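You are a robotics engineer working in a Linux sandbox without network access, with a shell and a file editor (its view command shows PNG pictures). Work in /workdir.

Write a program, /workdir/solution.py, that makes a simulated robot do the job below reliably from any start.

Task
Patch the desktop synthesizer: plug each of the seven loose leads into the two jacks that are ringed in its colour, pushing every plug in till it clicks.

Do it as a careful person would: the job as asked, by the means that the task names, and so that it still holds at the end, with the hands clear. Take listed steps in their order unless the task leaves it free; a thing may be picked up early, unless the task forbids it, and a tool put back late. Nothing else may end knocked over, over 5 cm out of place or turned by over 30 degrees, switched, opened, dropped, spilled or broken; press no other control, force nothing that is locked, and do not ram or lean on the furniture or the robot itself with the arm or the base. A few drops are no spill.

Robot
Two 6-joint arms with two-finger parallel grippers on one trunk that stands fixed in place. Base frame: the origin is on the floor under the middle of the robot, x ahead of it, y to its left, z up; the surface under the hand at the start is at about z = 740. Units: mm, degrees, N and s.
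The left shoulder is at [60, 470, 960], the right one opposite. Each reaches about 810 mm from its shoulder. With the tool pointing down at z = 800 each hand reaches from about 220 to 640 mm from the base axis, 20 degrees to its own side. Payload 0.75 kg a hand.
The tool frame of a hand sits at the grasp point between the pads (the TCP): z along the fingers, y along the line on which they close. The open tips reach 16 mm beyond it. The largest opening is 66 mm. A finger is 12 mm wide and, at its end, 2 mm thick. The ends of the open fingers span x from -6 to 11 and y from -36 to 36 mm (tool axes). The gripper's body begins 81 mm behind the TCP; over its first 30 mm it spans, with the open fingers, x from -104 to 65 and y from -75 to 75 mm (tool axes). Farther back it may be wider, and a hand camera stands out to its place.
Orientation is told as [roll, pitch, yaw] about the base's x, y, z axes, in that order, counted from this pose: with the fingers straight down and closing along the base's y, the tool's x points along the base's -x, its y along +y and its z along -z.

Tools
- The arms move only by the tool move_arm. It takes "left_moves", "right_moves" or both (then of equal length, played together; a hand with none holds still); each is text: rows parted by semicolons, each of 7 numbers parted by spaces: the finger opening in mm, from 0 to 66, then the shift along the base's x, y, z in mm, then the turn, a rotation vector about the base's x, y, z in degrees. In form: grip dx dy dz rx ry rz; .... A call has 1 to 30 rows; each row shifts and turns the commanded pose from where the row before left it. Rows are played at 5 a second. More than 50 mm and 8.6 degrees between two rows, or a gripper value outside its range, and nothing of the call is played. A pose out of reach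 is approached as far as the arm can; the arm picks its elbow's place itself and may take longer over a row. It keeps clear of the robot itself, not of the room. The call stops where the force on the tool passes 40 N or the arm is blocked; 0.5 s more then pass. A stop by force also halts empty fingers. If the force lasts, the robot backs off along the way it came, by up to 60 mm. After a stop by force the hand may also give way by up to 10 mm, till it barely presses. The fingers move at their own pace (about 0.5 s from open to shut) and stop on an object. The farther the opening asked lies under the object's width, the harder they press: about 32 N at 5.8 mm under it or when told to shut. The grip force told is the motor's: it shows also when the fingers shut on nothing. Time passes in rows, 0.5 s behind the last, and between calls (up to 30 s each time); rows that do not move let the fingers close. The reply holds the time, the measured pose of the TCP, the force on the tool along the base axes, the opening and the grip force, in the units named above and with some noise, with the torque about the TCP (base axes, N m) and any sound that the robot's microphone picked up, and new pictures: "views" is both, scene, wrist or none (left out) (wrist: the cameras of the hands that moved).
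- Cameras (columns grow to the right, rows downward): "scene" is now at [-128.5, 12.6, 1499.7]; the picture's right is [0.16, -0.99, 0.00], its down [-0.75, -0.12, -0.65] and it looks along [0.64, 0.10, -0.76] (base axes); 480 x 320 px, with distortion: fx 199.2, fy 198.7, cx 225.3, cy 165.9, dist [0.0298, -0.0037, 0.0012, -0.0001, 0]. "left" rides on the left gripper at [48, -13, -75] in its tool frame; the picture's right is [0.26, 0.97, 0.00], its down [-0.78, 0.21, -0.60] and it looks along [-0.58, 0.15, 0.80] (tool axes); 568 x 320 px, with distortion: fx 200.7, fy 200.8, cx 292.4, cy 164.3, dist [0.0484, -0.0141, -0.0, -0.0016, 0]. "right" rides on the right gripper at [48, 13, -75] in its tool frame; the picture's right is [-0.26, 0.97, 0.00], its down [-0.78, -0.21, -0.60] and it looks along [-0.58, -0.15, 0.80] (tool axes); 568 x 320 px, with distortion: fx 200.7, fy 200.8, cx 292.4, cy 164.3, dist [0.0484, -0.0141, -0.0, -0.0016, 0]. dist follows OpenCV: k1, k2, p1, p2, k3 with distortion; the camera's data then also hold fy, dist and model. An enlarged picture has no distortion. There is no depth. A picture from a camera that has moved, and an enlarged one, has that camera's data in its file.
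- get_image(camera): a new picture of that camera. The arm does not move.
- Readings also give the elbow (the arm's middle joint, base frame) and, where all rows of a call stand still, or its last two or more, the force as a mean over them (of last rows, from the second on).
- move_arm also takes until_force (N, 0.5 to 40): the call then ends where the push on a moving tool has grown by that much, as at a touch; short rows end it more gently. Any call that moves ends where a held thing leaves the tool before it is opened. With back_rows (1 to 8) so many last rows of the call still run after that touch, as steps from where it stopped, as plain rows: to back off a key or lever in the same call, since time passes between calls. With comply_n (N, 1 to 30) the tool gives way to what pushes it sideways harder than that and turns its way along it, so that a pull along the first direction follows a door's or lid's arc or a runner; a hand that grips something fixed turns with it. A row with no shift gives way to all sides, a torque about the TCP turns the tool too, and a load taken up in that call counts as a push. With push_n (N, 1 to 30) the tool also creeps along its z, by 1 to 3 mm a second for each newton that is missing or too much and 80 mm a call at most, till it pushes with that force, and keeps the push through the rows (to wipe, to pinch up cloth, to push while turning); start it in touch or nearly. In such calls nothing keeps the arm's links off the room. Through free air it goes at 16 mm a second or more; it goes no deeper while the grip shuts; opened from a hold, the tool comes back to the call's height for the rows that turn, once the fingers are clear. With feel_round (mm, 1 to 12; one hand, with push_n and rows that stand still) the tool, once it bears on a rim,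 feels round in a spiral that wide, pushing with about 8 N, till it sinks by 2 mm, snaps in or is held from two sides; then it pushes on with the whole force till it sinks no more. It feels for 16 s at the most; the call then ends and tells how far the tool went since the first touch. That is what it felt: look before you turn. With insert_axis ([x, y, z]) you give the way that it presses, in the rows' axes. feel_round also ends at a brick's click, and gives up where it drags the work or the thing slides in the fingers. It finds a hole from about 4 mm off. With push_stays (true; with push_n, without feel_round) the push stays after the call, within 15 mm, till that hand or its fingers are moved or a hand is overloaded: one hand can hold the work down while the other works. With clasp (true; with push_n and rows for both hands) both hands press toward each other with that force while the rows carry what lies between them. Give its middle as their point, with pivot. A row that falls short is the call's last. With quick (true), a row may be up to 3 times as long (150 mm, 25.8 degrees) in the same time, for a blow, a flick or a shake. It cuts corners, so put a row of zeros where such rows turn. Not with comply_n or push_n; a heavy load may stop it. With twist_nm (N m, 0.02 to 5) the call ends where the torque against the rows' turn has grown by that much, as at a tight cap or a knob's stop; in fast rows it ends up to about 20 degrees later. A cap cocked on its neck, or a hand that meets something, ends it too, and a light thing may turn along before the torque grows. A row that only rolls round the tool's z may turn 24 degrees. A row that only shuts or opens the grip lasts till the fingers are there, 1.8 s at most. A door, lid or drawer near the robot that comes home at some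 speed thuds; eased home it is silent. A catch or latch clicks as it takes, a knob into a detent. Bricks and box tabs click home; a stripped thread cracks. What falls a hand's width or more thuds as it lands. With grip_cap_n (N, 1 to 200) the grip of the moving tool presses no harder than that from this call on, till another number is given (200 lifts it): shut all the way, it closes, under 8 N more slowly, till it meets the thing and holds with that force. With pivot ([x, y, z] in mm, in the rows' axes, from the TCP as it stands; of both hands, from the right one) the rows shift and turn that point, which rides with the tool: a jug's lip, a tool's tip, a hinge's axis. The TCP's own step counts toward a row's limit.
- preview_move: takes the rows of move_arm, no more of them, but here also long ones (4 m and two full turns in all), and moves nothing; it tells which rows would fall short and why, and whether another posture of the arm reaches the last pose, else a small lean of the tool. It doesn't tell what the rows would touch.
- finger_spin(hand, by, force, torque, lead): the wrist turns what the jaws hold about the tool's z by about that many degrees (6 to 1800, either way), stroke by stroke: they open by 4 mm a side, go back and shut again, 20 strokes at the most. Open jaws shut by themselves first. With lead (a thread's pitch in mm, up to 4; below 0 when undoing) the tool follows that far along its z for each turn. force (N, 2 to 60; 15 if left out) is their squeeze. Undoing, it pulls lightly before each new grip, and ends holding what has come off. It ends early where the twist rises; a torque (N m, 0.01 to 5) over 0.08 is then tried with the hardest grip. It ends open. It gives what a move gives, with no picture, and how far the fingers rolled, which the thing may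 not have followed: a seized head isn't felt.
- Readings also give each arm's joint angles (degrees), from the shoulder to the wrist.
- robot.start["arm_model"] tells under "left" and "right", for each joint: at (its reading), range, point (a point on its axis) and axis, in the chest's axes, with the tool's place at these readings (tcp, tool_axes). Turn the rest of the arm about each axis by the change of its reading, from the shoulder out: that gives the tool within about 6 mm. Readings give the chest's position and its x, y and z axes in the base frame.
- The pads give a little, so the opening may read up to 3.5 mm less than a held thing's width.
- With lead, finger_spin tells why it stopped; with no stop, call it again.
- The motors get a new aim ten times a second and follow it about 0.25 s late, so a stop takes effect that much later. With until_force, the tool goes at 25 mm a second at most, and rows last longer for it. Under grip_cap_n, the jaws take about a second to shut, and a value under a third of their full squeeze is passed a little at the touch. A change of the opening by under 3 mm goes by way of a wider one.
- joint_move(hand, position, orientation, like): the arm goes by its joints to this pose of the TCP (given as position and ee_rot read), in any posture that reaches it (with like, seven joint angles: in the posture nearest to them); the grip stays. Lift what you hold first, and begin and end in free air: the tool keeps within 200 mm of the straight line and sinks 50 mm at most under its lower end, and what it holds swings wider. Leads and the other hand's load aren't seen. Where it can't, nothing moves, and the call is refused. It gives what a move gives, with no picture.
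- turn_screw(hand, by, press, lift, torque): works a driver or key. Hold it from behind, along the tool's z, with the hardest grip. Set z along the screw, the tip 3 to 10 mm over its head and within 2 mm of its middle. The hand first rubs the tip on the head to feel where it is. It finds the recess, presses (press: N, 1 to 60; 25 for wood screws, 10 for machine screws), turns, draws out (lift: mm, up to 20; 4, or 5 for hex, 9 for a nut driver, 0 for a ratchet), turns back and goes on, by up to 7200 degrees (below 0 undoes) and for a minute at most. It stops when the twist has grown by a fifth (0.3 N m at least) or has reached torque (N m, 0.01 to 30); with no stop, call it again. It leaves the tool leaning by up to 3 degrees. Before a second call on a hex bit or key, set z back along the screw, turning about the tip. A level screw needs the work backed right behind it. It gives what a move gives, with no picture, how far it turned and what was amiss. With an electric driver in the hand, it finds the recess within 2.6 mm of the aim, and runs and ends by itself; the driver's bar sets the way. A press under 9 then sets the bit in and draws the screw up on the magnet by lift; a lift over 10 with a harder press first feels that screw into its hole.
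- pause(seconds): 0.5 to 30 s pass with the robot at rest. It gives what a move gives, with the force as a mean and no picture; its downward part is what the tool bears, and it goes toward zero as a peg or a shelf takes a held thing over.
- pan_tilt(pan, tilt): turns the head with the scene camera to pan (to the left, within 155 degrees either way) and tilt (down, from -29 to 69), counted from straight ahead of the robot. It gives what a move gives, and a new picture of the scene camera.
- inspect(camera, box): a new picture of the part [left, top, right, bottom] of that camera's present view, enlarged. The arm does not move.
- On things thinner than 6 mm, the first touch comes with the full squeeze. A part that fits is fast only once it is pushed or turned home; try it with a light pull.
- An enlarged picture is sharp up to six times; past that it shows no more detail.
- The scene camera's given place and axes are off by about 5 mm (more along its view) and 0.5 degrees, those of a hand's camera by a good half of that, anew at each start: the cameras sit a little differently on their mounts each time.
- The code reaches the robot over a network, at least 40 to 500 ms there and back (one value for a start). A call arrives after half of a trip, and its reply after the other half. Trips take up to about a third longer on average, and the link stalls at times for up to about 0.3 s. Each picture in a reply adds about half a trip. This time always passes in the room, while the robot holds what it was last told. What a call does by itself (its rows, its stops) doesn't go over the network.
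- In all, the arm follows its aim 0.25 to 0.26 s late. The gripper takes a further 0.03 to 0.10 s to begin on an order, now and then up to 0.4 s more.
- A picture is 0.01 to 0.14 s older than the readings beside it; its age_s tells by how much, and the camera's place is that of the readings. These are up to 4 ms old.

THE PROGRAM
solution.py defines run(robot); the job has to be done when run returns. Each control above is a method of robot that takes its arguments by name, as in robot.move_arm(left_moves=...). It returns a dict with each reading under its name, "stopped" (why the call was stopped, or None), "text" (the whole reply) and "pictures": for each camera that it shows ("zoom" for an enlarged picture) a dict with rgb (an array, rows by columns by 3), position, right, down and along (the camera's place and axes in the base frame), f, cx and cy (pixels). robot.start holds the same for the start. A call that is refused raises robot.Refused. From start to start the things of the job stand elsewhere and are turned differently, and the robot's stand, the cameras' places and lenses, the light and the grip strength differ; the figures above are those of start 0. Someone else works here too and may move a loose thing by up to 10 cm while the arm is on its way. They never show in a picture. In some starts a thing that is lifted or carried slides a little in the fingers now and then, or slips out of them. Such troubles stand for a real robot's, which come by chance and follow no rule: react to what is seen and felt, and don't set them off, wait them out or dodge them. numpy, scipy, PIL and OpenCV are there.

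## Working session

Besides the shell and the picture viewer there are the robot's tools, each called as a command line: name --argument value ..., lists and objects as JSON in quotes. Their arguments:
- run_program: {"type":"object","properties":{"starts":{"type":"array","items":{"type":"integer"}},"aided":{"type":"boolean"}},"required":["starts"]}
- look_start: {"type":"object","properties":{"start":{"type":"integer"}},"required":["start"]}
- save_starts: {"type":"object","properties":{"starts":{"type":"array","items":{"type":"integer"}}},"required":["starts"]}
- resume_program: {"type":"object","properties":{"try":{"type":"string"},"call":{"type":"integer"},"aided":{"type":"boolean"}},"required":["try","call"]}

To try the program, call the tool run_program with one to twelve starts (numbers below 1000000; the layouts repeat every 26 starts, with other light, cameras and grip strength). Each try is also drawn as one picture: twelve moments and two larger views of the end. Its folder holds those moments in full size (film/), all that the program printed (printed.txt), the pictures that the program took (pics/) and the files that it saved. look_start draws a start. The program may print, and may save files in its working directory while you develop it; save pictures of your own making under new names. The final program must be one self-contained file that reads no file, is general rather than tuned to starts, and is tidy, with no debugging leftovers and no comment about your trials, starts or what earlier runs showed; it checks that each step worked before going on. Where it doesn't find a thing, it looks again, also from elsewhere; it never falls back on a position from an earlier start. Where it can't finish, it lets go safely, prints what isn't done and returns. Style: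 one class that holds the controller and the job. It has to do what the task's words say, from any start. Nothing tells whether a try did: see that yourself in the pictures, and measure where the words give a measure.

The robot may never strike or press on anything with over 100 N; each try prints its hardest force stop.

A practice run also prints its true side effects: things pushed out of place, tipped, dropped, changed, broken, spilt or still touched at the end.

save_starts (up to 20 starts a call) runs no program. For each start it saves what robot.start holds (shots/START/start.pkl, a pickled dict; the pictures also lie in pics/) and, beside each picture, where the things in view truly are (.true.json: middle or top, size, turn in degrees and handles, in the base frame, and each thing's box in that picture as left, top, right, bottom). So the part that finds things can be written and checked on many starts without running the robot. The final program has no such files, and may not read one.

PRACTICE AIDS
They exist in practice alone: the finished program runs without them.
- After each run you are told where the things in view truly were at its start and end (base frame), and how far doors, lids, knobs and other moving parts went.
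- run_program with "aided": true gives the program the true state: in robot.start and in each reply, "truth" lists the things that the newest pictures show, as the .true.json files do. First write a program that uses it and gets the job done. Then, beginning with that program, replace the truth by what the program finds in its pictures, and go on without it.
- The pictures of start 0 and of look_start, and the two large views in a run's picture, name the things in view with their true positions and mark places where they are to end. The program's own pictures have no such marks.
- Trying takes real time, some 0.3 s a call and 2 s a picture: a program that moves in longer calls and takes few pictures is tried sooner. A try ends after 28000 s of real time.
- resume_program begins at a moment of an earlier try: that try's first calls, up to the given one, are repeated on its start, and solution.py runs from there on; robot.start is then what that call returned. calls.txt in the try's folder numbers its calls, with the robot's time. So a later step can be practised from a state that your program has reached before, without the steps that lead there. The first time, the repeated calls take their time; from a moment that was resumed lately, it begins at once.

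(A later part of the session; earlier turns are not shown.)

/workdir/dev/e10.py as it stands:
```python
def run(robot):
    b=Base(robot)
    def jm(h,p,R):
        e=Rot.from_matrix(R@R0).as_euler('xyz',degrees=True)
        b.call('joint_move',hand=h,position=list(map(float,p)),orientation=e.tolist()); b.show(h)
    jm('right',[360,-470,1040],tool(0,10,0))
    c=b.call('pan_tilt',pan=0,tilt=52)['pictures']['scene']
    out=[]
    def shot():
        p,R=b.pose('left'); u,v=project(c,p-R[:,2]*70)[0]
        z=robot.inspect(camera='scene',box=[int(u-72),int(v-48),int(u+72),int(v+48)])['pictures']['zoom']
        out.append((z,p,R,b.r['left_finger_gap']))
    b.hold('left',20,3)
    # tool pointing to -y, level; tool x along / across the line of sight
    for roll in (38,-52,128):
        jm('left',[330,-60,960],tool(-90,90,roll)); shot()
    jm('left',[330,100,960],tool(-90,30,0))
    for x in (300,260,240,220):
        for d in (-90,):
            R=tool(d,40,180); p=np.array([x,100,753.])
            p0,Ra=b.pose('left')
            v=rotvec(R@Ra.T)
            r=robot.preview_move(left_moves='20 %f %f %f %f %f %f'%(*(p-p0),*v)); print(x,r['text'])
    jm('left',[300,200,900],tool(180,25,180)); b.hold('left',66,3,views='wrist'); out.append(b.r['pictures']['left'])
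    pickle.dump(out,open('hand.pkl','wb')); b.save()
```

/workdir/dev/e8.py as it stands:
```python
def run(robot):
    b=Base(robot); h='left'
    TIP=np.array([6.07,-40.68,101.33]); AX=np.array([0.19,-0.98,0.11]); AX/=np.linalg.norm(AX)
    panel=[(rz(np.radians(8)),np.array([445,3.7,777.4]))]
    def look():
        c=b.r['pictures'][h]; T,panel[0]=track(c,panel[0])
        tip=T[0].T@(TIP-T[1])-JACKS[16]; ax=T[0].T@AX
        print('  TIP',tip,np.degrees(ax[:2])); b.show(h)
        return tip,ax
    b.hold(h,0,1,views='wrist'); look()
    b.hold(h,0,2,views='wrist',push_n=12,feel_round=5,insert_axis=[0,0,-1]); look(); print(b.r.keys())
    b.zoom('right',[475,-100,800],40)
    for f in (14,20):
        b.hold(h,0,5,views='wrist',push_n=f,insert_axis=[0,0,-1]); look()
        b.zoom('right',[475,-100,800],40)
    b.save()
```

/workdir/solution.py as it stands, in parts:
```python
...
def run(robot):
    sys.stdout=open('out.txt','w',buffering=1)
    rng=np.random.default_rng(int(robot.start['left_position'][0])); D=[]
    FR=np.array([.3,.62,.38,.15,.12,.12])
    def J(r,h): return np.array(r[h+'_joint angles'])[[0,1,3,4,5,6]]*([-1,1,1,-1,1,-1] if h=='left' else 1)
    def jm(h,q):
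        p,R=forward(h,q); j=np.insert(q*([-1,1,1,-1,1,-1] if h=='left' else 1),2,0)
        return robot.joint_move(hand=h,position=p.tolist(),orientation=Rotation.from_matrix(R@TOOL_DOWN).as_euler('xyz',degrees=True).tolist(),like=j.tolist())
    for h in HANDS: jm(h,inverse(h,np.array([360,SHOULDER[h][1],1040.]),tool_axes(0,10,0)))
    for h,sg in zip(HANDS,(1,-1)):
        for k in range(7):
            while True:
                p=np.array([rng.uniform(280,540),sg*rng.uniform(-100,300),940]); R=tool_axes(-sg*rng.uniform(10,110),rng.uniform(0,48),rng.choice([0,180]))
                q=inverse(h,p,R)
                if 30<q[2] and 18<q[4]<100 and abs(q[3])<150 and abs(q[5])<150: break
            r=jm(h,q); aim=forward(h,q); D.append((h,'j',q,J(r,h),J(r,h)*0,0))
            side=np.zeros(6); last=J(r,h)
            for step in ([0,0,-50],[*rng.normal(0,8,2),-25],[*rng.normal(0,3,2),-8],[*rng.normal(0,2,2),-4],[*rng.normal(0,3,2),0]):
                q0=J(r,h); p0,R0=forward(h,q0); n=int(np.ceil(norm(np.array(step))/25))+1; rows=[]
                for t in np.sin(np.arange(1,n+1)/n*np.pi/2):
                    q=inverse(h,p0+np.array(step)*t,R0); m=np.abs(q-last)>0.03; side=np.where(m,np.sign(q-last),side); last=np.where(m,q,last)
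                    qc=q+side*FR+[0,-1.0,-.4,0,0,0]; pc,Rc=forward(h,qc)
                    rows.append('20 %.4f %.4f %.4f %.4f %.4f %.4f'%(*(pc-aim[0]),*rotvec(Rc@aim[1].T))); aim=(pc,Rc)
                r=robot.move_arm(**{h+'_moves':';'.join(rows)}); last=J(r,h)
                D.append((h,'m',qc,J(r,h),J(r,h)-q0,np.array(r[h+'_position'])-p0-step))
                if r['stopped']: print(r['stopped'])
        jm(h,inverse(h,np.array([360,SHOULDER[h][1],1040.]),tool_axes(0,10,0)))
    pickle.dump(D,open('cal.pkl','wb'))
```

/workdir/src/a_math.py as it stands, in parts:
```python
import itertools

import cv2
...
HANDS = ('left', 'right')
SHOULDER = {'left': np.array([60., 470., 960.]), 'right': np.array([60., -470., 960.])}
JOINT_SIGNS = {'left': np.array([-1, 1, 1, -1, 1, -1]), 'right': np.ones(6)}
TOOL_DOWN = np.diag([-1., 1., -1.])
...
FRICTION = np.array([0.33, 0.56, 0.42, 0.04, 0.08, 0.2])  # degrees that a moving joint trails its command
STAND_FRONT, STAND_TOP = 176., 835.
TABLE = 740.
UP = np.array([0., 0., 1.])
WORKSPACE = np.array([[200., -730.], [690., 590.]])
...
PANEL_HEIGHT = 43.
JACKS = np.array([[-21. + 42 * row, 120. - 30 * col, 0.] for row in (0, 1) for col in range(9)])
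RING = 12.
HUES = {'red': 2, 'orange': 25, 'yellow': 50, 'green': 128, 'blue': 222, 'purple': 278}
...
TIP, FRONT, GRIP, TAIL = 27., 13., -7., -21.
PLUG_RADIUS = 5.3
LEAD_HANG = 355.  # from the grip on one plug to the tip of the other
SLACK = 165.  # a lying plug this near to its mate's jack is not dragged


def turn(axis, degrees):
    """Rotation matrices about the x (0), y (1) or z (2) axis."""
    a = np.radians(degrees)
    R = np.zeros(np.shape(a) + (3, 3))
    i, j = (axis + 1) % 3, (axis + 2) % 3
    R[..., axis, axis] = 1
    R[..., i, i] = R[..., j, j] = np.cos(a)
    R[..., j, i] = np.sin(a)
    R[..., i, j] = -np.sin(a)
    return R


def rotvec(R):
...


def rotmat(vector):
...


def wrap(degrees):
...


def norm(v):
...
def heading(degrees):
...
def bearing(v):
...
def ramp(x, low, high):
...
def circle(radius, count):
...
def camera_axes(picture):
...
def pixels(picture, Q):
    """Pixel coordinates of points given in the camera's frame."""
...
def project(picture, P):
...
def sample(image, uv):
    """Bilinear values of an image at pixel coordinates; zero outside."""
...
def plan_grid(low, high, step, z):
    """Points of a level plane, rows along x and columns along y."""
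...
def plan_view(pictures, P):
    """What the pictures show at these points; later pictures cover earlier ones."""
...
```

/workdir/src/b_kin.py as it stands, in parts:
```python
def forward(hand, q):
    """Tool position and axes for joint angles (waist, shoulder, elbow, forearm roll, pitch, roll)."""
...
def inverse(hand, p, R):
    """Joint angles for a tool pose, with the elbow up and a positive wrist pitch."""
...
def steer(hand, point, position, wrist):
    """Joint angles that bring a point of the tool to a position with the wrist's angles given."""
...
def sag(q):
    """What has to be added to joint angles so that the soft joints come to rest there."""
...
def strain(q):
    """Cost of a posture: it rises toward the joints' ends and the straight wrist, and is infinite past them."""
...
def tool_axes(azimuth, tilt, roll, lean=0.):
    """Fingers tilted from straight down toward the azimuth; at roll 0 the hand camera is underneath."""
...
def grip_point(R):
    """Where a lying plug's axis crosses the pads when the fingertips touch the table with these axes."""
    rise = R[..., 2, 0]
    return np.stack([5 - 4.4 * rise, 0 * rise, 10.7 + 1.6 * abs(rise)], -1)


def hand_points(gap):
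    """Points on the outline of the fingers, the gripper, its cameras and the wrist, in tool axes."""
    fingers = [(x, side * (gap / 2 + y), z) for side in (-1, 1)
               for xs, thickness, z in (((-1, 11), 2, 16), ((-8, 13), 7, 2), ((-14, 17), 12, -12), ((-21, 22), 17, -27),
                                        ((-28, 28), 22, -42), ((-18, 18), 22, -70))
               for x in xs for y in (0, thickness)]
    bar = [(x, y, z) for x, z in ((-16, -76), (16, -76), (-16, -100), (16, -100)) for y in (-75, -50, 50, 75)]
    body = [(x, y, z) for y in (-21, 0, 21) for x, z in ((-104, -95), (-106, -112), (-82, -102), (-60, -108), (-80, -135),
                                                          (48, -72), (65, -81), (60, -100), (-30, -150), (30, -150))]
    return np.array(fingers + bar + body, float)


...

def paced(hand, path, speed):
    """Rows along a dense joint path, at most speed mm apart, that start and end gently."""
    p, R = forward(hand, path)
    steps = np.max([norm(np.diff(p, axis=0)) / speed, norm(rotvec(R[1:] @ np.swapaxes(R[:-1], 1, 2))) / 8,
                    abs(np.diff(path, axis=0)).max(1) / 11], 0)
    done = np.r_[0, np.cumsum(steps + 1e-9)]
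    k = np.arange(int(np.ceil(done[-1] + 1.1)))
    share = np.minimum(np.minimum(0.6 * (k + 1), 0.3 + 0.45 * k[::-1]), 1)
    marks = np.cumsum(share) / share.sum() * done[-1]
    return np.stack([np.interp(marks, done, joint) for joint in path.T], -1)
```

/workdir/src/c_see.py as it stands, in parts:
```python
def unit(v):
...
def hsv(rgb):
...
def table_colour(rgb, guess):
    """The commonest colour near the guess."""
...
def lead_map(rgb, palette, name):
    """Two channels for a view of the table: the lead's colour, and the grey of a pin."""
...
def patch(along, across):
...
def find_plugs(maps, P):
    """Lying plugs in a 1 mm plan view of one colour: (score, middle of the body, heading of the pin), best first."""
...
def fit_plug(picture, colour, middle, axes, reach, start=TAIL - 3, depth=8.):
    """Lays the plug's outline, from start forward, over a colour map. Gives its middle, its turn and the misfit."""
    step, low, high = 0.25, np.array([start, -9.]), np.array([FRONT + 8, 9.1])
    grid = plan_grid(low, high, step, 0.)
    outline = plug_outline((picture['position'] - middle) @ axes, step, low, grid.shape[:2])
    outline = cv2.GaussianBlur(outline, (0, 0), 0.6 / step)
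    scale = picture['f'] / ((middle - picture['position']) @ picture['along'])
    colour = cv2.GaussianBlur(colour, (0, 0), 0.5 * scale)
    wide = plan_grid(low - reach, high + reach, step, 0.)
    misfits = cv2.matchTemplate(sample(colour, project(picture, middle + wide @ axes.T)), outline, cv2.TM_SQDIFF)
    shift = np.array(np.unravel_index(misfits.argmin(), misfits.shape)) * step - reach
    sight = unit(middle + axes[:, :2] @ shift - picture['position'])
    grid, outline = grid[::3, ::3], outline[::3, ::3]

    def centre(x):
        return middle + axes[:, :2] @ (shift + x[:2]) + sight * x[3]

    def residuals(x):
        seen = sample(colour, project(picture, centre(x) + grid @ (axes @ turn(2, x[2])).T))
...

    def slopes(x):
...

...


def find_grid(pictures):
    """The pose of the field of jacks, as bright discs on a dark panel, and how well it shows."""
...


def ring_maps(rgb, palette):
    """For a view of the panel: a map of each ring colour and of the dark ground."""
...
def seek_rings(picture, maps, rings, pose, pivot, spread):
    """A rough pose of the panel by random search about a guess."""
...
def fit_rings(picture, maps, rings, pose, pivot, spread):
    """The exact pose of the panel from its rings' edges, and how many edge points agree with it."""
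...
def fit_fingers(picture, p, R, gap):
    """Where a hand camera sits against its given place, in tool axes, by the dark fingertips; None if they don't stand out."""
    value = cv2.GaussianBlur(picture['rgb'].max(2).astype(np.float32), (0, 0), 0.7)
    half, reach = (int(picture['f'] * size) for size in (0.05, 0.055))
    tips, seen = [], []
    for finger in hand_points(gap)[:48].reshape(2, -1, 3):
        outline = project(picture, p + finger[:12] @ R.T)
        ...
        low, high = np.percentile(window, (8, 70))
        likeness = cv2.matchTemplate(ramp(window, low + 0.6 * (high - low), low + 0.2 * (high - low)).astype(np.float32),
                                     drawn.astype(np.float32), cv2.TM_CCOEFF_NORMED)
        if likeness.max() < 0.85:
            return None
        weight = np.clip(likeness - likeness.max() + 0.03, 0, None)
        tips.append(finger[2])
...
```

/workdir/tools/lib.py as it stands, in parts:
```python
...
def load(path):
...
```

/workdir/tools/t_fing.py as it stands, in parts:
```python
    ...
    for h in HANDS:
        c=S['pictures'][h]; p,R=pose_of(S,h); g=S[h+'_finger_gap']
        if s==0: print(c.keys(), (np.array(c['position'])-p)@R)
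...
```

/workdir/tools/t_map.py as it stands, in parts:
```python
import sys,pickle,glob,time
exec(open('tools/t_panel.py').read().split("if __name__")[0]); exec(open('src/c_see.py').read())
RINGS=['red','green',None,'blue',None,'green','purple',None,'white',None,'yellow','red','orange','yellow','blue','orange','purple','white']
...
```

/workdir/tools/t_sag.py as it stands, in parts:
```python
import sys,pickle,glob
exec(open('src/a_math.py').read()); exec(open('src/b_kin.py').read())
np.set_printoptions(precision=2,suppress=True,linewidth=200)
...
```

```bash
cd /workdir; python3 - <<'E'
import re
s=open('src/b_kin.py').read()
s=s.replace("np.stack([5 - 4.4 * rise, 0 * rise, 10.7 + 1.6 * abs(rise)], -1)","np.stack([3.6 - 3.3 * rise, 0 * rise, 11 + 1.3 * abs(rise)], -1)")
old=s[s.index("def hand_points"):s.index("def paced")]
new='''def holding(tilt, roll):
    """A plug's axes and middle in tool axes, once it is picked up with this tilt and roll."""
    R = tool_axes(0., tilt, roll)
    return np.swapaxes(R, -1, -2), grip_point(R) - GRIP * R[..., 0, :]


def lying(yaw, lean=0.):
    return turn(2, yaw) @ turn(0, lean)


def standing(azimuth):
    """Axes of a plug with its pin down and the fingers pointing toward the azimuth."""
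    return turn(2, azimuth + 180) @ turn(1, 90.)


def tool_pose(held, middle, axes):
    """The tool's pose that gives a held plug this middle and these axes."""
    R = axes @ np.swapaxes(held[0], -1, -2)
    return middle - (R @ held[1][..., None])[..., 0], R


def finger_points(gap):
    """Corners of both fingers' cross-sections from the tip back, in tool axes."""
    sections = (((-1.3, 8.5), 1.2, 16), ((-4.6, 10.5), 6, 6), ((-8, 12.5), 11.3, -5), ((-14, 17), 14, -16),
                ((-21, 22), 18, -28), ((-28, 28), 22, -42), ((-18, 18), 22, -70))
    return np.array([[(x, side * (gap / 2 + y), z) for xs, thickness, z in sections for x in xs for y in (0, thickness)]
                     for side in (-1, 1)])


def hand_points(gap):
    """Points on the outline of the fingers, the gripper, its cameras and the wrist, in tool axes."""
    bar = [(x, y, z) for x in (-16, 16) for z in (-76, -100) for y in (-75, -50, 50, 75)]
    body = [(x, y, z) for y in (-21, 0, 21) for x, z in ((-104, -95), (-106, -112), (-82, -102), (-60, -108), (-80, -135),
                                                          (48, -72), (65, -81), (60, -100), (-30, -150), (30, -150))]
    return np.vstack([*finger_points(gap), bar, body])


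def pose_cost(hand, p, R, gap, boxes):
    """Cost of tool poses: the posture's strain and the hand's nearness to the table and to boxes (axes, origin, low, high)."""
    cost = strain(inverse(hand, p, R))
    reached = np.isfinite(cost)
    points = hand_points(gap)
    P = p[reached][:, None] + points @ np.swapaxes(R[reached], -1, -2)
    room = np.where(points[:, 2] < -20, P[..., 2] - TABLE, np.inf)
    for axes, origin, low, high in boxes:
        Q = (P - origin) @ axes
        outside = np.maximum(low - Q, Q - high)
        room = np.minimum(room, norm(np.maximum(outside, 0)) + np.minimum(outside.max(-1), 0))
    margin = 2 + 0.06 * norm(points - [4, 0, 16])
    cost[reached] += (np.maximum(8 - (room - margin).min(-1), 0) / 8) ** 2
    return cost


'''
s=s.replace(old,new)
open('src/b_kin.py','w').write(s)
s=open('src/c_see.py').read()
s=s.replace("for finger in hand_points(gap)[:48].reshape(2, -1, 3):","for finger in finger_points(gap):")
s=s.replace("for size in (0.05, 0.055))","for size in (0.07, 0.07))")
s=s.replace("low + 0.6 * (high - low), low + 0.2 * (high - low)","low + 0.7 * (high - low), low + 0.3 * (high - low)")
s=s.replace("likeness.max() < 0.85","likeness.max() < 0.95").replace("likeness.max() + 0.03, 0","likeness.max() + 0.02, 0")
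open('src/c_see.py','w').write(s)
s=open('src/a_math.py').read()
s=s.replace("import itertools\n","import collections\nimport itertools\n")
s=s.replace("SLACK = 165.","SLACK = 185.")
s=s.replace("\n\ndef turn(",'''
# Ways to take a lying plug: tilt toward its pin, roll of the hand, lean about its axis.
GRASPS = np.array(list(itertools.product((-35, -25, -15, 0, 15, 25, 30, 35, 40, 44), (0, 180), (0, -12, 12))), float)
PLUGGING = (GRASPS[:, 0] >= 30) & (GRASPS[:, 1] == 180)  # these leave the pin free and in view

Plug = collections.namedtuple('Plug', 'middle yaw')


class Trouble(Exception):
    """A step has not worked."""


def turn(''',1)
open('src/a_math.py','w').write(s)
E
cat > src/d_job.py <<'E'


class Patcher:
    """Drives the two arms and plugs the leads into the synthesizer."""

    def __init__(self, robot):
        self.robot = robot
        self.state = dict(robot.start)
        self.scene = robot.start['pictures']['scene']
        self.aim = {hand: self.pose(hand) for hand in HANDS}
        self.side = {hand: np.zeros(6) for hand in HANDS}
        self.gap = dict.fromkeys(HANDS, 66.)
        self.eye, self.mounts, self.cast = {}, {hand: [] for hand in HANDS}, {}
        for hand in HANDS:
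            picture, (p, R) = robot.start['pictures'][hand], self.pose(hand)
            self.eye[hand] = R.T @ camera_axes(picture), (picture['position'] - p) @ R
        self.panel, self.rings, self.palette, self.edge = None, {}, {}, WORKSPACE[0, 0]
        self.seated, self.last_seen, self.ground = set(), {}, None
        self.busy, self.held = None, None

    # Moving.

    def call(self, tool, **arguments):
        reply = getattr(self.robot, tool)(**arguments)
        self.state.update(reply)
        return reply

    def pose(self, hand):
        R = Rotation.from_euler('xyz', self.state[hand + '_ee_rot'], degrees=True).as_matrix()
        return np.array(self.state[hand + '_position'], float), R @ TOOL_DOWN

    def joints(self, hand):
        read = np.delete(self.state[hand + '_joint angles'], 2) * JOINT_SIGNS[hand]
        return read + np.clip(wrap(inverse(hand, *self.pose(hand)) - read), -0.05, 0.05)

    def command(self, hand, poses, gap=None, **options):
        """Plays commanded poses as rows."""
        self.gap[hand] = self.gap[hand] if gap is None else gap
        rows = []
        for p, R in poses:
            shift, spin = p - self.aim[hand][0], rotvec(R @ self.aim[hand][1].T)
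            count = int(max(norm(shift) / 49.9, norm(spin) / 8.55)) + 1
            rows += [' '.join(f'{value:.4f}' for value in (self.gap[hand], *shift / count, *spin / count))] * count
            self.aim[hand] = p, R
        for k in range(0, len(rows), 30):
            reply = self.call('move_arm', **{hand + '_moves': '; '.join(rows[k:k + 30])}, **options)
            if reply['stopped']:
                self.aim[hand] = self.pose(hand)
                if 'feel_round' not in options:
                    raise Trouble(reply['stopped'])
        return reply

    def follow(self, hand, path, gap=None, speed=45., still=0):
        """Follows a joint path, making up for the joints' sag and friction."""
        poses, last = [], path[0]
        for q in paced(hand, path, speed):
            moving = abs(q - last) > 0.03
            self.side[hand], last = np.where(moving, np.sign(q - last), self.side[hand]), np.where(moving, q, last)
            poses.append(forward(hand, q + sag(q) + self.side[hand] * FRICTION))
        self.command(hand, poses + poses[-1:] * still, gap)
        say('    miss', self.pose(hand)[0] - forward(hand, path[-1])[0], self.joints(hand))  #D

    def line(self, hand, p, R=None, **options):
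        """Moves the tool straight to a pose."""
        start, axes = self.pose(hand)
        t = np.linspace(0, 1, 25)[:, None]
        spin = np.zeros(3) if R is None else rotvec(R @ axes.T)
        path = inverse(hand, start + (p - start) * t, rotmat(spin * t) @ axes)
        self.follow(hand, np.unwrap(path, period=360, axis=0), **options)

    def carry(self, hand, stations, wrist, **options):
        """Takes the held plug's middle through stations while the wrist turns; each station has its share of that turn."""
        (p, R), now = self.pose(hand), self.joints(hand)[3:]
        knots = np.array([[*p + R @ self.held[1], 0]] + [[*point, share] for point, share in stations])
        dense = np.vstack([np.linspace(a, b, 20) for a, b in zip(knots, knots[1:])])
        self.follow(hand, steer(hand, self.held[1], dense[:, :3], now + (wrist - now) * dense[:, 3:]), **options)

    def swing(self, hand, p, R):
        """Goes by the joints to a pose in free air."""
        q = inverse(hand, p, R)
        try:
            reply = self.call('joint_move', hand=hand, position=p.tolist(), like=np.insert(q * JOINT_SIGNS[hand], 2, 0).tolist(),
                              orientation=Rotation.from_matrix(R @ TOOL_DOWN).as_euler('xyz', degrees=True).tolist())
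        except self.robot.Refused:
            now, t = self.joints(hand), np.linspace(0, 1, 40)[:, None]
            start = self.pose(hand)[0]
            say('REFUSED')  #D
            return self.follow(hand, steer(hand, np.zeros(3), start + (p - start) * t, now[3:] + (q - now)[3:] * t))
        self.aim[hand] = self.pose(hand) if reply['stopped'] else (p, R)
        if reply['stopped']:
            raise Trouble(reply['stopped'])

    def park(self, hand):
        self.swing(hand, np.array([360., SHOULDER[hand][1], 1040.]), tool_axes(0., 10., 0.))

    def grip(self, hand, gap, rows=2):
        """Opens or shuts the fingers without pushing on anything."""
        q = self.joints(hand)
        self.command(hand, [forward(hand, q + sag(q))] * rows, gap)

    def withdraw(self, hand):
        """Lets go, backs out along the fingers, rises and parks."""
        if self.gap[hand] < 20:
            self.grip(hand, 20.)
        self.held = None
        p, R = self.pose(hand)
        if p[2] < 960:
            back = p + unit(UP - R[:, 2]) * 70
            self.line(hand, back, speed=30.)
            q = self.joints(hand)
            self.follow(hand, steer(hand, np.zeros(3), np.linspace(back, [*back[:2], 1000.], 10), np.tile(q[3:], (10, 1))))
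        self.park(hand)
        self.busy = None

    # Seeing.

    def zoom(self, hand, points):
        """An enlarged picture of these points from a hand's camera."""
        (p, R), (axes, eye) = self.pose(hand), self.eye[hand]
        lens = self.robot.start['pictures'][hand]
        size, uv = np.array(lens['rgb'].shape[1::-1]), pixels(lens, ((points - p) @ R - eye) @ axes)
        half = size * np.clip((np.ptp(uv, axis=0) / size).max(), 0.2, 0.98) / 2
        centre = np.clip((uv.min(0) + uv.max(0)) / 2, half, size - half)
        box = np.r_[centre - half, centre + half].astype(int).tolist()
        return dict(self.robot.inspect(camera=hand, box=box)['pictures']['zoom'])

    def mount(self, hand):
        """How far the hand's camera sits from its given place, in tool axes."""
        return np.median(self.mounts[hand], 0) if self.mounts[hand] else np.zeros(3)

    def placed(self, hand, picture):
        return {**picture, 'position': picture['position'] + self.pose(hand)[1] @ self.mount(hand)}

    def colours(self, hand):
        return {name: colour * self.cast.get(hand, 1) for name, colour in self.palette.items()}

    def survey(self, low, high):
        """Enlarged pictures from the head that cover a part of the table."""
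        uv = project(self.scene, np.array([[x, y, TABLE] for x in (low[0], high[0]) for y in (low[1], high[1])]))
        size, tile = np.array(self.scene['rgb'].shape[1::-1]), np.array([96, 64])
        first, last = np.clip(uv.min(0), 0, size - tile), np.clip(uv.max(0) - tile, 0, size - tile)
        counts = np.ceil(np.maximum(last - first, 0) / (tile - 3)).astype(int) + 1
        corners = itertools.product(*(np.linspace(a, b, n) if n > 1 else [(a + b) / 2] for a, b, n in zip(first, last, counts)))
        return [self.scene] + [self.robot.inspect(camera='scene', box=np.r_[corner, corner + tile].astype(int).tolist())
                               ['pictures']['zoom'] for corner in corners]

    def jack(self, index, panel=None):
        axes, origin = panel or self.panel
        return origin + JACKS[index] @ axes.T

    def front_zone(self):
        return np.maximum(self.panel[1][:2] - [260, 310], WORKSPACE[0]), self.panel[1][:2] + [50, 310]

    def read_panel(self):
        """Finds the synthesizer and the colours of its rings; tells whether each colour has two."""
        self.panel, score = find_grid([self.scene])
        pictures = self.survey(*self.front_zone())
        self.panel, score = find_grid(pictures)
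        colours = np.median(plan_view(pictures, self.jack(slice(None))[:, None] + circle(8.5, 24)), 1)
        hues, saturations, values = hsv(colours / colours[colours.min(1).argmax()])
        self.rings = {jack: 'white' if saturations[jack] < 0.25 else min(HUES, key=lambda name: abs(wrap(hues[jack] - HUES[name])))
                      for jack in range(len(JACKS)) if values[jack] > 0.4}
        self.palette = {name: colours[self.jacks_of(name)].mean(0) for name in set(self.rings.values())}
        x, y = self.panel[1][:2]
        self.palette['table'] = np.median(plan_view(pictures, plan_grid((x - 125, y - 300), (x - 75, y + 300), 4., TABLE)), (0, 1))
        self.read_ground(pictures)
        self.edge = self.ground[0][np.argmax(cv2.blur(self.ground[1], (1, 9)).mean(1) > 0.6), 0, 0]
        say('panel', self.panel[1], bearing(self.panel[0][:, 0]), score, 'edge', self.edge, self.rings)  #D
        return all(len(self.jacks_of(name)) == 2 for name in [*HUES, 'white'])

    def read_ground(self, pictures):
        """Maps where the table in front of the synthesizer is bare."""
        P = plan_grid(*self.front_zone(), 2., TABLE)
        view = plan_view(pictures, P)
        wood = table_colour(view, self.palette['table'])
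        likeness = np.degrees(np.arccos(np.clip(unit(view) @ unit(wood), -1, 1)))
        self.ground = P, (ramp(likeness, 6, 4) * ramp(norm(view) / norm(wood), 0.55, 0.7)).astype(np.float32)

    def jacks_of(self, name):
        return [jack for jack, ring in self.rings.items() if ring == name]

    def open_jacks(self, name):
        return [jack for jack in self.jacks_of(name) if jack not in self.seated]

    def loose_plugs(self, pictures, low, high, names):
        """For each lead, its plugs that lie on this part of the table."""
        P = plan_grid(low, high, 1., TABLE + PLUG_RADIUS)
        view, found = plan_view(pictures, P), {}
        for name in names:
            candidates = find_plugs(lead_map(view, self.palette, name), P)
            say('  seen', name, [(round(s, 2), m.round(), round(yaw)) for s, m, yaw in candidates])  #D
            found[name] = [Plug(middle, yaw) for score, middle, yaw in candidates if score > 0.5][:len(self.open_jacks(name))]
        return found

    def find_lead(self, name):
        """The lead's loose plugs: looked for where they were last seen, then on the whole table."""
        zones = [self.front_zone(), WORKSPACE]
        pictures = self.survey(*zones[0])
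        self.read_ground(pictures)
        if name in self.last_seen:
            around = np.clip(self.last_seen.pop(name)[:2] + [[-95, -150], [95, 150]], *WORKSPACE)
            zones[0] = around
        for k, zone in enumerate(zones):
            if k or not np.array_equal(zone, self.front_zone()):
                pictures = pictures + self.survey(*zone)[1:]
            plugs = self.loose_plugs(pictures, *zone, [name])[name]
            if len(plugs) == len(self.open_jacks(name)):
                break
        return plugs

    def spot_plug(self, hand, name, plug, reach):
        """The lying plug as the hand's camera sees it, within reach of where it is expected."""
        (p, R), gap = self.pose(hand), self.state[hand + '_finger_gap']
        tips = p + finger_points(gap + 28)[:, 2] @ R.T
        picture = self.zoom(hand, np.vstack([plug.middle + circle(reach + 32, 8), tips]))
        mount = fit_fingers(picture, p, R, gap) if gap > 35 else None
        if mount is not None:
            self.mounts[hand].append(mount)
            say('   mount', mount)  #D
        note('spot', picture=picture, hand=hand, name=name, plug=tuple(plug), reach=reach, pose=(p, R), gap=gap, mount=self.mount(hand), palette=self.palette)  #D
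        picture = self.placed(hand, picture)
        self.cast[hand] = table_colour(picture['rgb'], self.colours(hand)['table']) / self.palette['table']
        maps = lead_map(picture['rgb'], self.colours(hand), name)
        if reach > 10:
            P = plan_grid(plug.middle - reach - 45, plug.middle + reach + 45, 1., plug.middle[2])
            found = [Plug(middle, yaw) for _, middle, yaw in find_plugs(sample(maps, project(picture, P)), P)
                     if norm(middle - plug.middle) < reach and abs(wrap(yaw - plug.yaw)) < 25]
            if not found:
                raise Trouble('the plug is not where it was seen')
            plug = min(found, key=lambda other: norm(other.middle - plug.middle))
        middle, spin, misfit = fit_plug(picture, maps[..., 0], plug.middle, lying(plug.yaw), 6.)
        say('   spot', middle, plug.yaw + spin, 'misfit', misfit)  #D
        draw(picture, middle, lying(plug.yaw + spin))  #D
        if misfit > 0.7:
            raise Trouble('the plug does not show clearly')
        return Plug(middle, plug.yaw + spin)

    def spot_held(self, hand, name, picture):
        """Corrects where the plug sits between the fingers."""
        (p, R), (axes, middle) = self.pose(hand), self.held
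        colour = lead_map(picture['rgb'], self.colours(hand), name)[..., 0]
        seen, spin, misfit = fit_plug(picture, colour, p + R @ middle, R @ axes, 6., start=-2., depth=0.5)
        say('   held', ((seen - p) @ R - middle) @ axes, spin, 'misfit', misfit)  #D
        draw(picture, seen, R @ axes @ turn(2, spin))  #D
        if misfit < 0.5:
            self.held = axes, (seen - p) @ R
        return misfit < 0.5

    def spot_panel(self, hand, name, jack, panel, spread):
        """The panel's pose as the hand's camera sees it."""
        (p, R), pivot = self.pose(hand), self.jack(jack, panel)
        picture = self.zoom(hand, np.vstack([pivot + circle(55, 8), p + R @ self.held[1] - R[:, 0] * 12]))
        note('panel', picture=picture, hand=hand, name=name, jack=jack, panel=panel, spread=spread, pose=(p, R), held=self.held, mount=self.mount(hand), palette=self.colours(hand), seated=set(self.seated), rings=self.rings)  #D
        picture = self.placed(hand, picture)
        maps = ring_maps(picture['rgb'], self.colours(hand))
        spread = np.repeat(spread, 3)
        panel = seek_rings(picture, maps, self.rings, panel, pivot, spread)
        panel, count = fit_rings(picture, maps, self.rings, panel, pivot, spread)
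        say('   panel', self.jack(jack, panel) - pivot, rotvec(panel[0] @ self.panel[0].T), 'count', count)  #D
        draw_rings(picture, panel)  #D
        if count < 40:
            raise Trouble('the rings do not show clearly')
        return panel, picture

    # Planning.

    def obstacles(self, plug=None):
        """Boxes to keep clear of; what stands farther out than a plug is taken to be tall."""
        boxes = [(*self.panel, (-49, -155, -PANEL_HEIGHT), (79, 155, 0)), (*self.panel, (52, -140, 0), (72, 140, 20)),
                 (np.eye(3), 0, (-500, -900, 0), (STAND_FRONT, 900, STAND_TOP))]
        boxes += [(*self.panel, JACKS[jack] - [5.5, 5.5, 0], JACKS[jack] + [5.5, 5.5, FRONT - TAIL]) for jack in self.seated]
        if plug and abs(plug.middle[1] - self.panel[1][1]) > 170:
            near = max(plug.middle[0] + 55, self.panel[1][0] + 20)
            boxes.append((np.eye(3), 0, (near, plug.middle[1] - 250, 0), (1200, plug.middle[1] + 250, TABLE + 190)))
        return boxes

    def grasp_costs(self, hand, middles, yaws, boxes, grasps=GRASPS):
        """Costs of having the fingers round lying plugs (rows) with each grasp (columns)."""
        tilt, roll, lean = grasps.T
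        p, R = tool_pose(holding(tilt, roll), middles[:, None], lying(yaws[:, None], lean))
        return pose_cost(hand, p, R, 24., boxes) + 0.15 * (lean != 0)

    def pick_costs(self, hand, plug):
        R = tool_axes(0., *GRASPS.T)
        sight = (R @ unit(grip_point(R) - self.eye[hand][1])[..., None])[..., 0]
        costs = self.grasp_costs(hand, plug.middle[None], np.array([plug.yaw]), self.obstacles(plug))[0]
        return costs + ramp(np.degrees(np.arccos(-sight[:, 2])), 25, 60) ** 2 * 3

    def jack_cost(self, hand, tilt, jack):
        """The least cost of seating a plug in this jack, and the fingers' azimuth on the panel for it."""
        azimuths = np.arange(-100, 101, 5.)
        p, R = tool_pose(holding(tilt, 180.), self.jack(jack) + UP * FRONT, self.panel[0] @ standing(azimuths))
        q = inverse(hand, p, R)
        lever = np.cross(R[:, :, 2], UP)[:, None] @ (turn(2, q[:, 0]) @ turn(1, q[:, 1] + q[:, 2]))[:, :, 2:]
        costs = pose_cost(hand, p, R, 14., self.obstacles()) + 2 * lever.ravel() ** 2
        return costs.min(), azimuths[costs.argmin()]

    def plan_plugging(self, name, plugs):
        """The best way to plug in one of these plugs from where it lies: cost, hand, plug, grasp, jack, azimuth."""
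        best = (np.inf,)
        for hand, jack in itertools.product(HANDS, self.open_jacks(name)):
            seating = {tilt: self.jack_cost(hand, tilt, jack) for tilt in set(GRASPS[PLUGGING, 0])}
            for plug in plugs:
                slack = [norm((other.middle - self.jack(jack))[:2]) for other in plugs if other is not plug]
                picking = self.pick_costs(hand, plug)
                for k in np.flatnonzero(PLUGGING & (picking < 3) & (max(slack, default=0) < SLACK)):
                    cost, azimuth = seating[GRASPS[k, 0]]
                    cost += picking[k] + 0.5 * (JACKS[jack, 0] > 0)
                    best = min(best, (cost, hand, plug, GRASPS[k], jack, azimuth), key=lambda plan: plan[0])
        return best

    def spot_costs(self, name, middles, yaws):
        """Costs of laying a plug at these places, to be plugged in from there."""
        P, bare = self.ground
        footprint = middles[:, None] + patch(np.arange(-24, 31, 6), np.arange(-15, 16, 5)) @ np.swapaxes(turn(2, yaws), 1, 2)
        clutter = 1 - sample(bare, (footprint - P[0, 0])[..., 1::-1] / 2).mean(1)
        distance = norm(middles[:, None, :2] - self.jack(self.jacks_of(name))[:, :2]).min(1)
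        costs = 4 * clutter + (np.maximum(distance - 120, 0) / 50) ** 2 + (np.maximum(self.edge + 45 - middles[:, 0], 0) / 20) ** 2
        plain = GRASPS[PLUGGING & (GRASPS[:, 0] == 40)]
        return costs + np.min([self.grasp_costs(hand, middles, yaws, self.obstacles()[:3], plain).min(1) for hand in HANDS], 0)

    def plan_laying(self, name, plugs):
        """The best way to lay the lead before the synthesizer: cost, hand, plug, grasp, place, and where its mate is to land."""
        axes, origin = self.panel
        u, v, turns = np.array(list(itertools.product(np.arange(-75., -150, -12), np.arange(-240., 241, 30),
                                                      (-110, -90, -70, 70, 90, 110)))).T
        middles = origin + np.c_[u, v, np.full(len(u), PLUG_RADIUS - PANEL_HEIGHT)] @ axes.T
        yaws = turns + bearing(axes[:, 0])
        costs = self.spot_costs(name, middles, yaws)
        landings = [None] * len(costs)
        if len(self.open_jacks(name)) == 2:
            span = (v[:, None] - v) * np.sign(turns)[:, None]
            pairs = np.where((turns == -90 * np.sign(turns)[:, None]) & (span >= 240) & (span <= 300),
                             costs + (300 - span) / 200 + ((u[:, None] - u) / 40) ** 2, np.inf)
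            costs, landings = costs + pairs.min(1), middles[pairs.argmin(1)]
        else:
            mate = self.jack([jack for jack in self.jacks_of(name) if jack in self.seated][0])
            costs += (np.maximum(norm((middles + TAIL * heading(yaws) - mate)[:, :2]) - 150, 0) / 30) ** 2
            costs += 1 - (heading(yaws) * unit(middles - mate)).sum(1)
        chosen, best = np.argsort(costs)[:80], (np.inf,)
        for hand in HANDS:
            picking = np.array([self.pick_costs(hand, plug) for plug in plugs])
            if np.isfinite(picking).any():
                laying = self.grasp_costs(hand, middles[chosen], yaws[chosen], self.obstacles()[:3])
                totals = picking[:, None] + laying + costs[chosen, None]
                i, j, k = np.unravel_index(totals.argmin(), totals.shape)
                plan = totals[i, j, k], hand, plugs[i], GRASPS[k], Plug(middles[chosen[j]], yaws[chosen[j]]), landings[chosen[j]]
                best = min(best, plan, key=lambda plan: plan[0])
        return best

    # The job.

    def pick(self, hand, name, plug, grasp):
        """Takes a lying plug, coming down along the camera's line of sight. Gives the table's height as the arm reads it."""
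        self.busy = hand
        held = holding(*grasp[:2])
        seen = plug  #D
        for distance, gap, reach in ((65, 44., 36.), (20, 26., 6.), (-4, 24., None)):
            p, R = tool_pose(held, plug.middle, lying(plug.yaw, grasp[2]))
            sight = R @ unit(grip_point(R) - self.eye[hand][1] - self.mount(hand))
            if distance > 50:
                high = np.r_[(p - sight * 110)[:2], 1000.]
                self.swing(hand, *forward(hand, steer(hand, np.zeros(3), high, inverse(hand, p - sight * 110, R)[3:])))
            self.line(hand, p - sight * distance, R, gap=gap, speed=45. if distance > 50 else 15.)
            if reach:
                plug = self.spot_plug(hand, name, plug, reach)
        say('   offset', plug.middle - seen.middle, 'touch', self.pose(hand)[0] - p)  #D
        self.command(hand, [self.aim[hand]] * 3, 0.)
        say('   gap', self.state[hand + '_finger_gap'])  #D
        if not 7.5 < self.state[hand + '_finger_gap'] < 13:
            raise Trouble('the fingers have not closed on the plug')
        self.held = held
        p, R = self.pose(hand)
        picture = self.zoom(hand, p + R @ held[1] + circle(30, 8))
        note('held', picture=picture, hand=hand, name=name, pose=(p, R), held=held, mount=self.mount(hand), palette=self.colours(hand))  #D
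        self.spot_held(hand, name, self.placed(hand, picture))
        return (p + R @ held[1])[2] - PLUG_RADIUS

    def check_hold(self, hand):
        if not 7.5 < self.state[hand + '_finger_gap'] < 13:
            self.held = None
            raise Trouble('the plug has slipped out')

    def lay(self, hand, place, lean, landing, table):
        """Lays the held plug down; a loose mate is first lifted clear and let down at the landing."""
        p, R = self.pose(hand)
        start, goal = p + R @ self.held[1], np.r_[place.middle[:2], table + PLUG_RADIUS]
        p, R = tool_pose(self.held, goal, lying(place.yaw, lean))
        wrist = inverse(hand, p + UP * 40, R)[3:]
        if landing is None:
            level = max(start[2], goal[2]) + 75
            self.carry(hand, [(np.r_[start[:2], level], 0), (np.r_[goal[:2], level], 1)], wrist, speed=35.)
        else:
            top = TABLE + LEAD_HANG + 100
            over = np.r_[(landing + heading(place.yaw) * 30)[:2], top]
            self.carry(hand, [(np.r_[start[:2], top], 0)], wrist)
            self.carry(hand, [(over, 1)], wrist, speed=30., still=3)
            self.check_hold(hand)
            peek('over')  #D
            self.carry(hand, [(over - UP * 105, 0), (goal + UP * 40, 0)], wrist, speed=25.)
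        self.check_hold(hand)
        self.line(hand, p - UP * 4, R, speed=15.)

    def tip(self, hand, jack, panel):
        """The held plug's tip from the jack, in the panel's axes."""
        p, R = self.pose(hand)
        return (p + R @ (self.held[1] + TIP * self.held[0][:, 0]) - self.jack(jack, panel)) @ panel[0]

    def plug_in(self, hand, name, jack, azimuth):
        """Stands the held plug over the jack by the hand's camera and pushes it in till it clicks."""
        def hover(height):
            return tool_pose(self.held, self.jack(jack, panel) + panel[0][:, 2] * (height + TIP), panel[0] @ standing(azimuth))

        panel = self.panel
        (p, R), (now, axes) = hover(50), self.pose(hand)
        start, goal = now + axes @ self.held[1], p + R @ self.held[1]
        lifted = start + (goal - start) * [0.15, 0.15, 1]
        self.carry(hand, [(start + UP * 30, 0), (lifted, 0.1), (goal, 1)], inverse(hand, p, R)[3:], speed=35.)
        self.check_hold(hand)
        panel, picture = self.spot_panel(hand, name, jack, panel, (10., 2.5))
        for attempt in range(3):
            self.line(hand, *hover(12), speed=15.)
            panel, picture = self.spot_panel(hand, name, jack, panel, (2., 0.7))
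            self.spot_held(hand, name, picture)
            for _ in range(2):
                self.line(hand, *hover(3), speed=5.)
                say('   tip', self.tip(hand, jack, panel))  #D
                if norm(self.tip(hand, jack, panel)[:2]) < 1.5:
                    break
            down = (-panel[0][:, 2]).tolist()
            reply = self.command(hand, [self.aim[hand]] * 2, push_n=12, feel_round=5, insert_axis=down)
            self.aim[hand] = self.pose(hand)
            say('   felt', reply['text'].split('\n')[-2:], reply.get(f'the {hand} tool went since the first touch'), self.tip(hand, jack, panel), self.joints(hand))  #D
            self.check_hold(hand)
            panel, picture = self.spot_panel(hand, name, jack, panel, (2., 0.7))  #D
            say('   end', self.tip(hand, jack, panel))  #D
            if 'snap' in str(reply.get('heard')):
                self.seated.add(jack)
                return
        raise Trouble('the plug has not clicked in')

    def advance(self, name):
        """Does the next step for a lead: plugs in one end, or lays the lead where that can be done."""
        plugs = self.find_lead(name)
        if not plugs:
            raise Trouble('no loose plug is to be seen')
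        cost, *plan = self.plan_plugging(name, plugs) if len(plugs) == len(self.open_jacks(name)) else (np.inf,)
        say(' plugging', cost, plan)  #D
        if np.isfinite(cost):
            hand, plug, grasp, jack, azimuth = plan
            self.pick(hand, name, plug, grasp)
            self.plug_in(hand, name, jack, azimuth)
        else:
            cost, *plan = self.plan_laying(name, plugs)
            say(' laying', cost, plan)  #D
            if not np.isfinite(cost):
                raise Trouble('no hand can take its plug')
            hand, plug, grasp, place, landing = plan
            self.lay(hand, place, grasp[2], landing, self.pick(hand, name, plug, grasp))
        self.withdraw(hand)

    def order(self):
        """The leads in the order of work: what lies before the synthesizer, then from the front row to the back."""
        found = self.loose_plugs(self.survey(*WORKSPACE), *WORKSPACE, [*HUES, 'white'])
        self.last_seen = {name: np.mean([plug.middle for plug in plugs], 0) for name, plugs in found.items() if plugs}
        aside = {name: abs(self.last_seen.get(name, self.panel[1])[1] - self.panel[1][1]) > 150 for name in found}
        return sorted(found, key=lambda name: (aside[name], JACKS[self.jacks_of(name), 0].sum(), JACKS[self.jacks_of(name), 1].sum()))

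    def run(self):
        for hand in HANDS:
            self.park(hand)
        self.scene = self.call('pan_tilt', pan=0, tilt=52)['pictures']['scene']
        if not restore(self):  #D
            self.read_panel()
            self.names = self.order()
        for name in self.names[:LIMIT]:
            for _ in range(6):
                if not self.open_jacks(name):
                    break
                keep(self, name)  #D
                try:
                    self.advance(name)
                except Trouble as trouble:
                    print(f'{name} lead: {trouble}')
                    if self.busy:
                        self.withdraw(self.busy)
        keep(self, 'end')  #D
        self.survey(*self.front_zone())


def run(robot):
    robot = Counted(robot)  #D
    Patcher(robot).run()
    finish()  #D
E
cat > src/z_dev.py <<'E'


import sys, pickle, base64, time
np.set_printoptions(precision=1, suppress=True, linewidth=220, legacy='1.25')
NOTES, DRAWN, DEV = [], [], {'calls': 0, 'n': 0}
class Counted:
    def __init__(s, robot):
        s._r = robot; DEV['robot'] = s; DEV['out'] = sys.stdout; sys.stdout = open('out.txt', 'w', buffering=1); DEV['calls'] = BASE; DEV['time'] = 0; DEV['t0'] = time.time()
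    def __getattr__(s, k):
        v = getattr(s._r, k)
        if k in ('start', 'Refused'): return v
        def f(**a):
            DEV['calls'] += 1; r = v(**a); DEV['time'] = r.get('time', DEV['time'])
            if r.get('heard'): say('   heard', r['heard'], k)
            return r
        return f
def say(*a): print(f"{DEV['calls']:4d}", *[round(float(x), 2) if isinstance(x, (float, np.floating)) else x for x in a])
def note(kind, **k):
    k['picture'] = dict(k['picture']); k['picture']['rgb'] = cv2.imencode('.png', k['picture']['rgb'])[1]
    pickle.dump((kind, DEV['calls'], k), open('notes.pkl', 'ab'))
def overlay(picture):
    if DEV.get('last') is not picture['rgb']: DEV['last'] = picture['rgb']; DEV['im'] = picture['rgb'][:, :, ::-1].copy()
    return DEV['im']
def dots(picture, P, colour):
    im = overlay(picture)
    for u, v in project(picture, P):
        if abs(u) + abs(v) < 9000: cv2.circle(im, (int(u * 4), int(v * 4)), 4, colour, -1, cv2.LINE_AA, 2)
    cv2.imwrite(f"v{DEV['calls']:04d}.jpg", im)
def draw(picture, middle, axes):
    dots(picture, middle + np.array([[a, b, 0] for a in (-13, 0, 13) for b in (-5.5, 5.5)] + [[TIP, 0, 0], [TAIL, 0, 0]]) @ axes.T, (255, 255, 0))
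def draw_rings(picture, panel):
    dots(picture, (JACKS[:, None] + circle(RING, 10)).reshape(-1, 3) @ panel[0].T + panel[1], (255, 0, 255))
def peek(tag):
    if PEEK: DEV['robot'].inspect(camera='scene', box=[120, 20, 360, 180]); say('  peek', tag)
KEYS = ('panel', 'rings', 'palette', 'edge', 'seated', 'last_seen', 'mounts', 'cast', 'names')
def keep(job, name):
    say(f"== {name} t={DEV['time']} real={time.time() - DEV['t0']:.0f} seated={sorted(job.seated)}")
    pickle.dump({k: getattr(job, k) for k in KEYS}, open(f"state{DEV['calls']:04d}.pkl", 'wb'))
def restore(job):
    if RESUME: job.__dict__.update(pickle.loads(base64.b64decode(RESUME)))
    return bool(RESUME)
def finish():
    lines = open('out.txt').read().split('\n'); sys.stdout = DEV['out']
    print('\n'.join([l[:110] for l in lines if l and not l[:4].strip().isdigit()] + [l for l in lines if '== end' in l]))
E
cat > mk.py <<'E'
#!/usr/bin/env python3
"""mk.py [final] [limit=N] [peek=1] [resume=runs/xxx:call]"""
import sys,base64,re
a=dict(x.split('=') if '=' in x else (x,1) for x in sys.argv[1:])
src=''.join(open(f'/workdir/src/{f}.py').read() for f in ('a_math','b_kin','c_see','d_job'))
if 'final' in a:
    src=''.join(l for l in src.splitlines(True) if not l.rstrip().endswith('#D'))
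else:
    res,base='',0
    if 'resume' in a:
        d,c=a['resume'].split(':'); base=int(c); res=base64.b64encode(open(f'{d}/state{base:04d}.pkl','rb').read()).decode()
    src+=open('/workdir/src/z_dev.py').read()+f"LIMIT={a.get('limit',7)}\nPEEK={a.get('peek',0)}\nBASE={base}\nRESUME={res!r}\n"
open('/workdir/solution.py','w').write(src); compile(src,'solution.py','exec')
E
chmod +x mk.py; python3 -c "import numpy, scipy, cv2; print(numpy.__version__, scipy.__version__, cv2.__version__)"
cat > tools/t_plan.py <<'E'
import sys,pickle,time
exec(open('/workdir/solution.py').read())
def say(*a): print(*[round(float(x), 2) if isinstance(x, (float, np.floating)) else x for x in a])
for s in map(int,sys.argv[1:]):
    S=pickle.load(open(f'runs/015_start{s}/survey.pkl','rb'))
    class Rb: start=pickle.load(open(f'shots/{s}/start.pkl','rb'))
    J=Patcher(Rb); J.scene=S['scene']; J.survey=lambda *a:[S['scene']]+S['tiles']
    t=time.time(); print(J.read_panel(),time.time()-t)
    cv2.imwrite(f'tmp/g{s}.png',(J.ground[1][::-1,::-1]*255).astype(np.uint8))
    _say=say; say=lambda *a:0
    names=J.order(); print(names,time.time()-t)
    for n in names:
        t=time.time(); plugs=J.find_lead(n); c,*p=J.plan_plugging(n,plugs); t1=time.time()
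        if np.isfinite(c): print(n,'PLUG',round(c,2),*p,round(t1-t,1))
        else: c,*p=J.plan_laying(n,plugs); print(n,'LAY',round(c,2),*[(x.middle[:2],round(x.yaw)) if isinstance(x,Plug) else x for x in p],round(t1-t,1),round(time.time()-t1,1))
        for j in J.jacks_of(n): print('     ',j,[(h[0],*np.round(J.jack_cost(h,40.,j),1)) for h in HANDS],end=''); J.seated.add(j)
        print()
    say=_say
E
./mk.py; python3 tools/t_plan.py 0 5
```

```text
2.3.5 1.16.1 4.12.0
panel [446. -14. 783.] 7.5 0.43 edge 276.0 {0: 'red', 1: 'green', 3: 'blue', 5: 'green', 6: 'purple', 8: 'white', 10: 'yellow', 11: 'red', 12: 'orange', 13: 'yellow', 14: 'blue', 15: 'orange', 16: 'purple', 17: 'white'}
True 0.19329166412353516
['blue', 'green', 'white', 'purple', 'red', 'orange', 'yellow'] 1.3370029926300049
blue PLUG 0.3 right Plug(middle=array([346.4, -65.5, 745.3]), yaw=70.0) [ 30. 180.  12.] 3 30.0 0.1
      3 [('l', 0.2, -85.0), ('r', 0.2, 20.0)]      14 [('l', 0.6, -40.0), ('r', 0.2, 65.0)]
green LAY 0.35 right (array([ 471., -229.]), -156) [-15.   0.  12.] (array([ 363.5, -145.9]), -62) [324.4 151.5 745.3] 0.1 0.1
      1 [('l', 0.1, -80.0), ('r', 0.2, 25.0)]      5 [('l', 0.2, -35.0), ('r', 0.2, 65.0)]
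white LAY 1.25 right (array([ 408.9, -407.2]), -166) [-35.   0. -12.] (array([ 391.1, -263.3]), -62) [347.8 -26.9 745.3] 0.1 0.2
      8 [('l', 0.2, -50.0), ('r', 0.1, 55.0)]      17 [('l', 1.9, -70.0), ('r', 0.2, 60.0)]
purple LAY 1.02 left (array([509. , 236.3]), 26) [ 15. 180.   0.] (array([340. ,  32.6]), 98) [ 371.3 -205.4  745.3] 0.1 0.1
      6 [('l', 1.1, -20.0), ('r', 0.1, 15.0)]      16 [('l', 1.9, -35.0), ('r', 2.0, 20.0)]
red LAY 1.8 right (array([ 482.4, -455.9]), -155) [-35.   0.   0.] (array([347.8, -26.9]), -82) [316.5 211.  745.3] 0.1 0.1
      0 [('l', 0.1, -75.0), ('r', 0.8, 20.0)]      11 [('l', 0.6, -95.0), ('r', 1.8, 20.0)]
orange LAY 0.77 left (array([384.9, 400.7]), -30) [ 40. 180.   0.] (array([ 363.5, -145.9]), -82) [332.2  92.1 745.3] 0.1 0.1
      12 [('l', 1.9, -20.0), ('r', 1.8, 20.0)]      15 [('l', 2.2, -20.0), ('r', 2.0, 20.0)]
yellow LAY 0.89 left (array([328.5, 259.5]), -24) [0. 0. 0.] (array([328.3, 121.8]), 78) [ 359.6 -116.2  745.3] 0.2 0.1
      10 [('l', 0.4, -90.0), ('r', 1.8, 20.0)]      13 [('l', 2.0, -20.0), ('r', 1.9, 20.0)]
panel [410. -12. 783.] -4.5 0.43 edge 244.0 {0: 'red', 1: 'green', 3: 'blue', 5: 'green', 6: 'purple', 8: 'white', 10: 'yellow', 11: 'red', 12: 'orange', 13: 'yellow', 14: 'blue', 15: 'orange', 16: 'purple', 17: 'white'}
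True 0.17711591720581055
['blue', 'green', 'white', 'purple', 'red', 'orange', 'yellow'] 1.2740085124969482
blue PLUG 0.09 right Plug(middle=array([274. ,   7.7, 745.3]), yaw=100.0) [ 30. 180.   0.] 3 45.0 0.1
      3 [('l', 0.2, -25.0), ('r', 0.2, 35.0)]      14 [('l', 0.5, -10.0), ('r', 0.2, 30.0)]
green LAY 0.79 right (array([ 418.2, -224.1]), -159) [-35.   0.  12.] (array([ 299.5, -153.8]), -74) [320.7 115.4 745.3] 0.1 0.1
      1 [('l', 0.1, -65.0), ('r', 0.2, 40.0)]      5 [('l', 0.2, -25.0), ('r', 0.1, 80.0)]
white LAY 2.3 right (array([ 290.6, -342. ]), -170) [  0. 180.   0.] (array([ 292.5, -243.5]), -74) [299.3  -3.3 745.3] 0.1 0.1
      8 [('l', 0.2, -35.0), ('r', 0.1, 30.0)]      17 [('l', 1.8, -70.0), ('r', 0.1, 65.0)]
purple LAY 1.23 left (array([362.8, 218.5]), 10) [ 25. 180.   0.] (array([330.3,  84.5]), 66) [ 299.5 -153.8  745.3] 0.1 0.1
      6 [('l', 0.8, -20.0), ('r', 0.1, 35.0)]      16 [('l', 1.9, -35.0), ('r', 1.7, 20.0)]
red LAY 1.82 right (array([ 329.5, -487.4]), -160) [0. 0. 0.] (array([309. , -34.1]), -94) [315.8 206.1 745.3] 0.1 0.1
      0 [('l', 0.1, -60.0), ('r', 1.1, 20.0)]      11 [('l', 0.7, -95.0), ('r', 1.8, 35.0)]
orange LAY 0.76 left (array([447.4, 250.6]), 10) [ 15. 180.   0.] (array([318.4,  85.5]), 66) [ 299.5 -153.8  745.3] 0.2 0.1
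      12 [('l', 1.8, -20.0), ('r', 2.0, 20.0)]      15 [('l', 1.9, -20.0), ('r', 1.8, 20.0)]
yellow LAY 1.56 left (array([507.2, 339.9]), 10) [ 15. 180.   0.] (array([306.6, -64. ]), -94) [325.4 175.2 745.3] 0.1 0.2
      10 [('l', 0.5, -90.0), ('r', 2.1, 20.0)]      13 [('l', 1.8, -20.0), ('r', 1.9, 20.0)]
```

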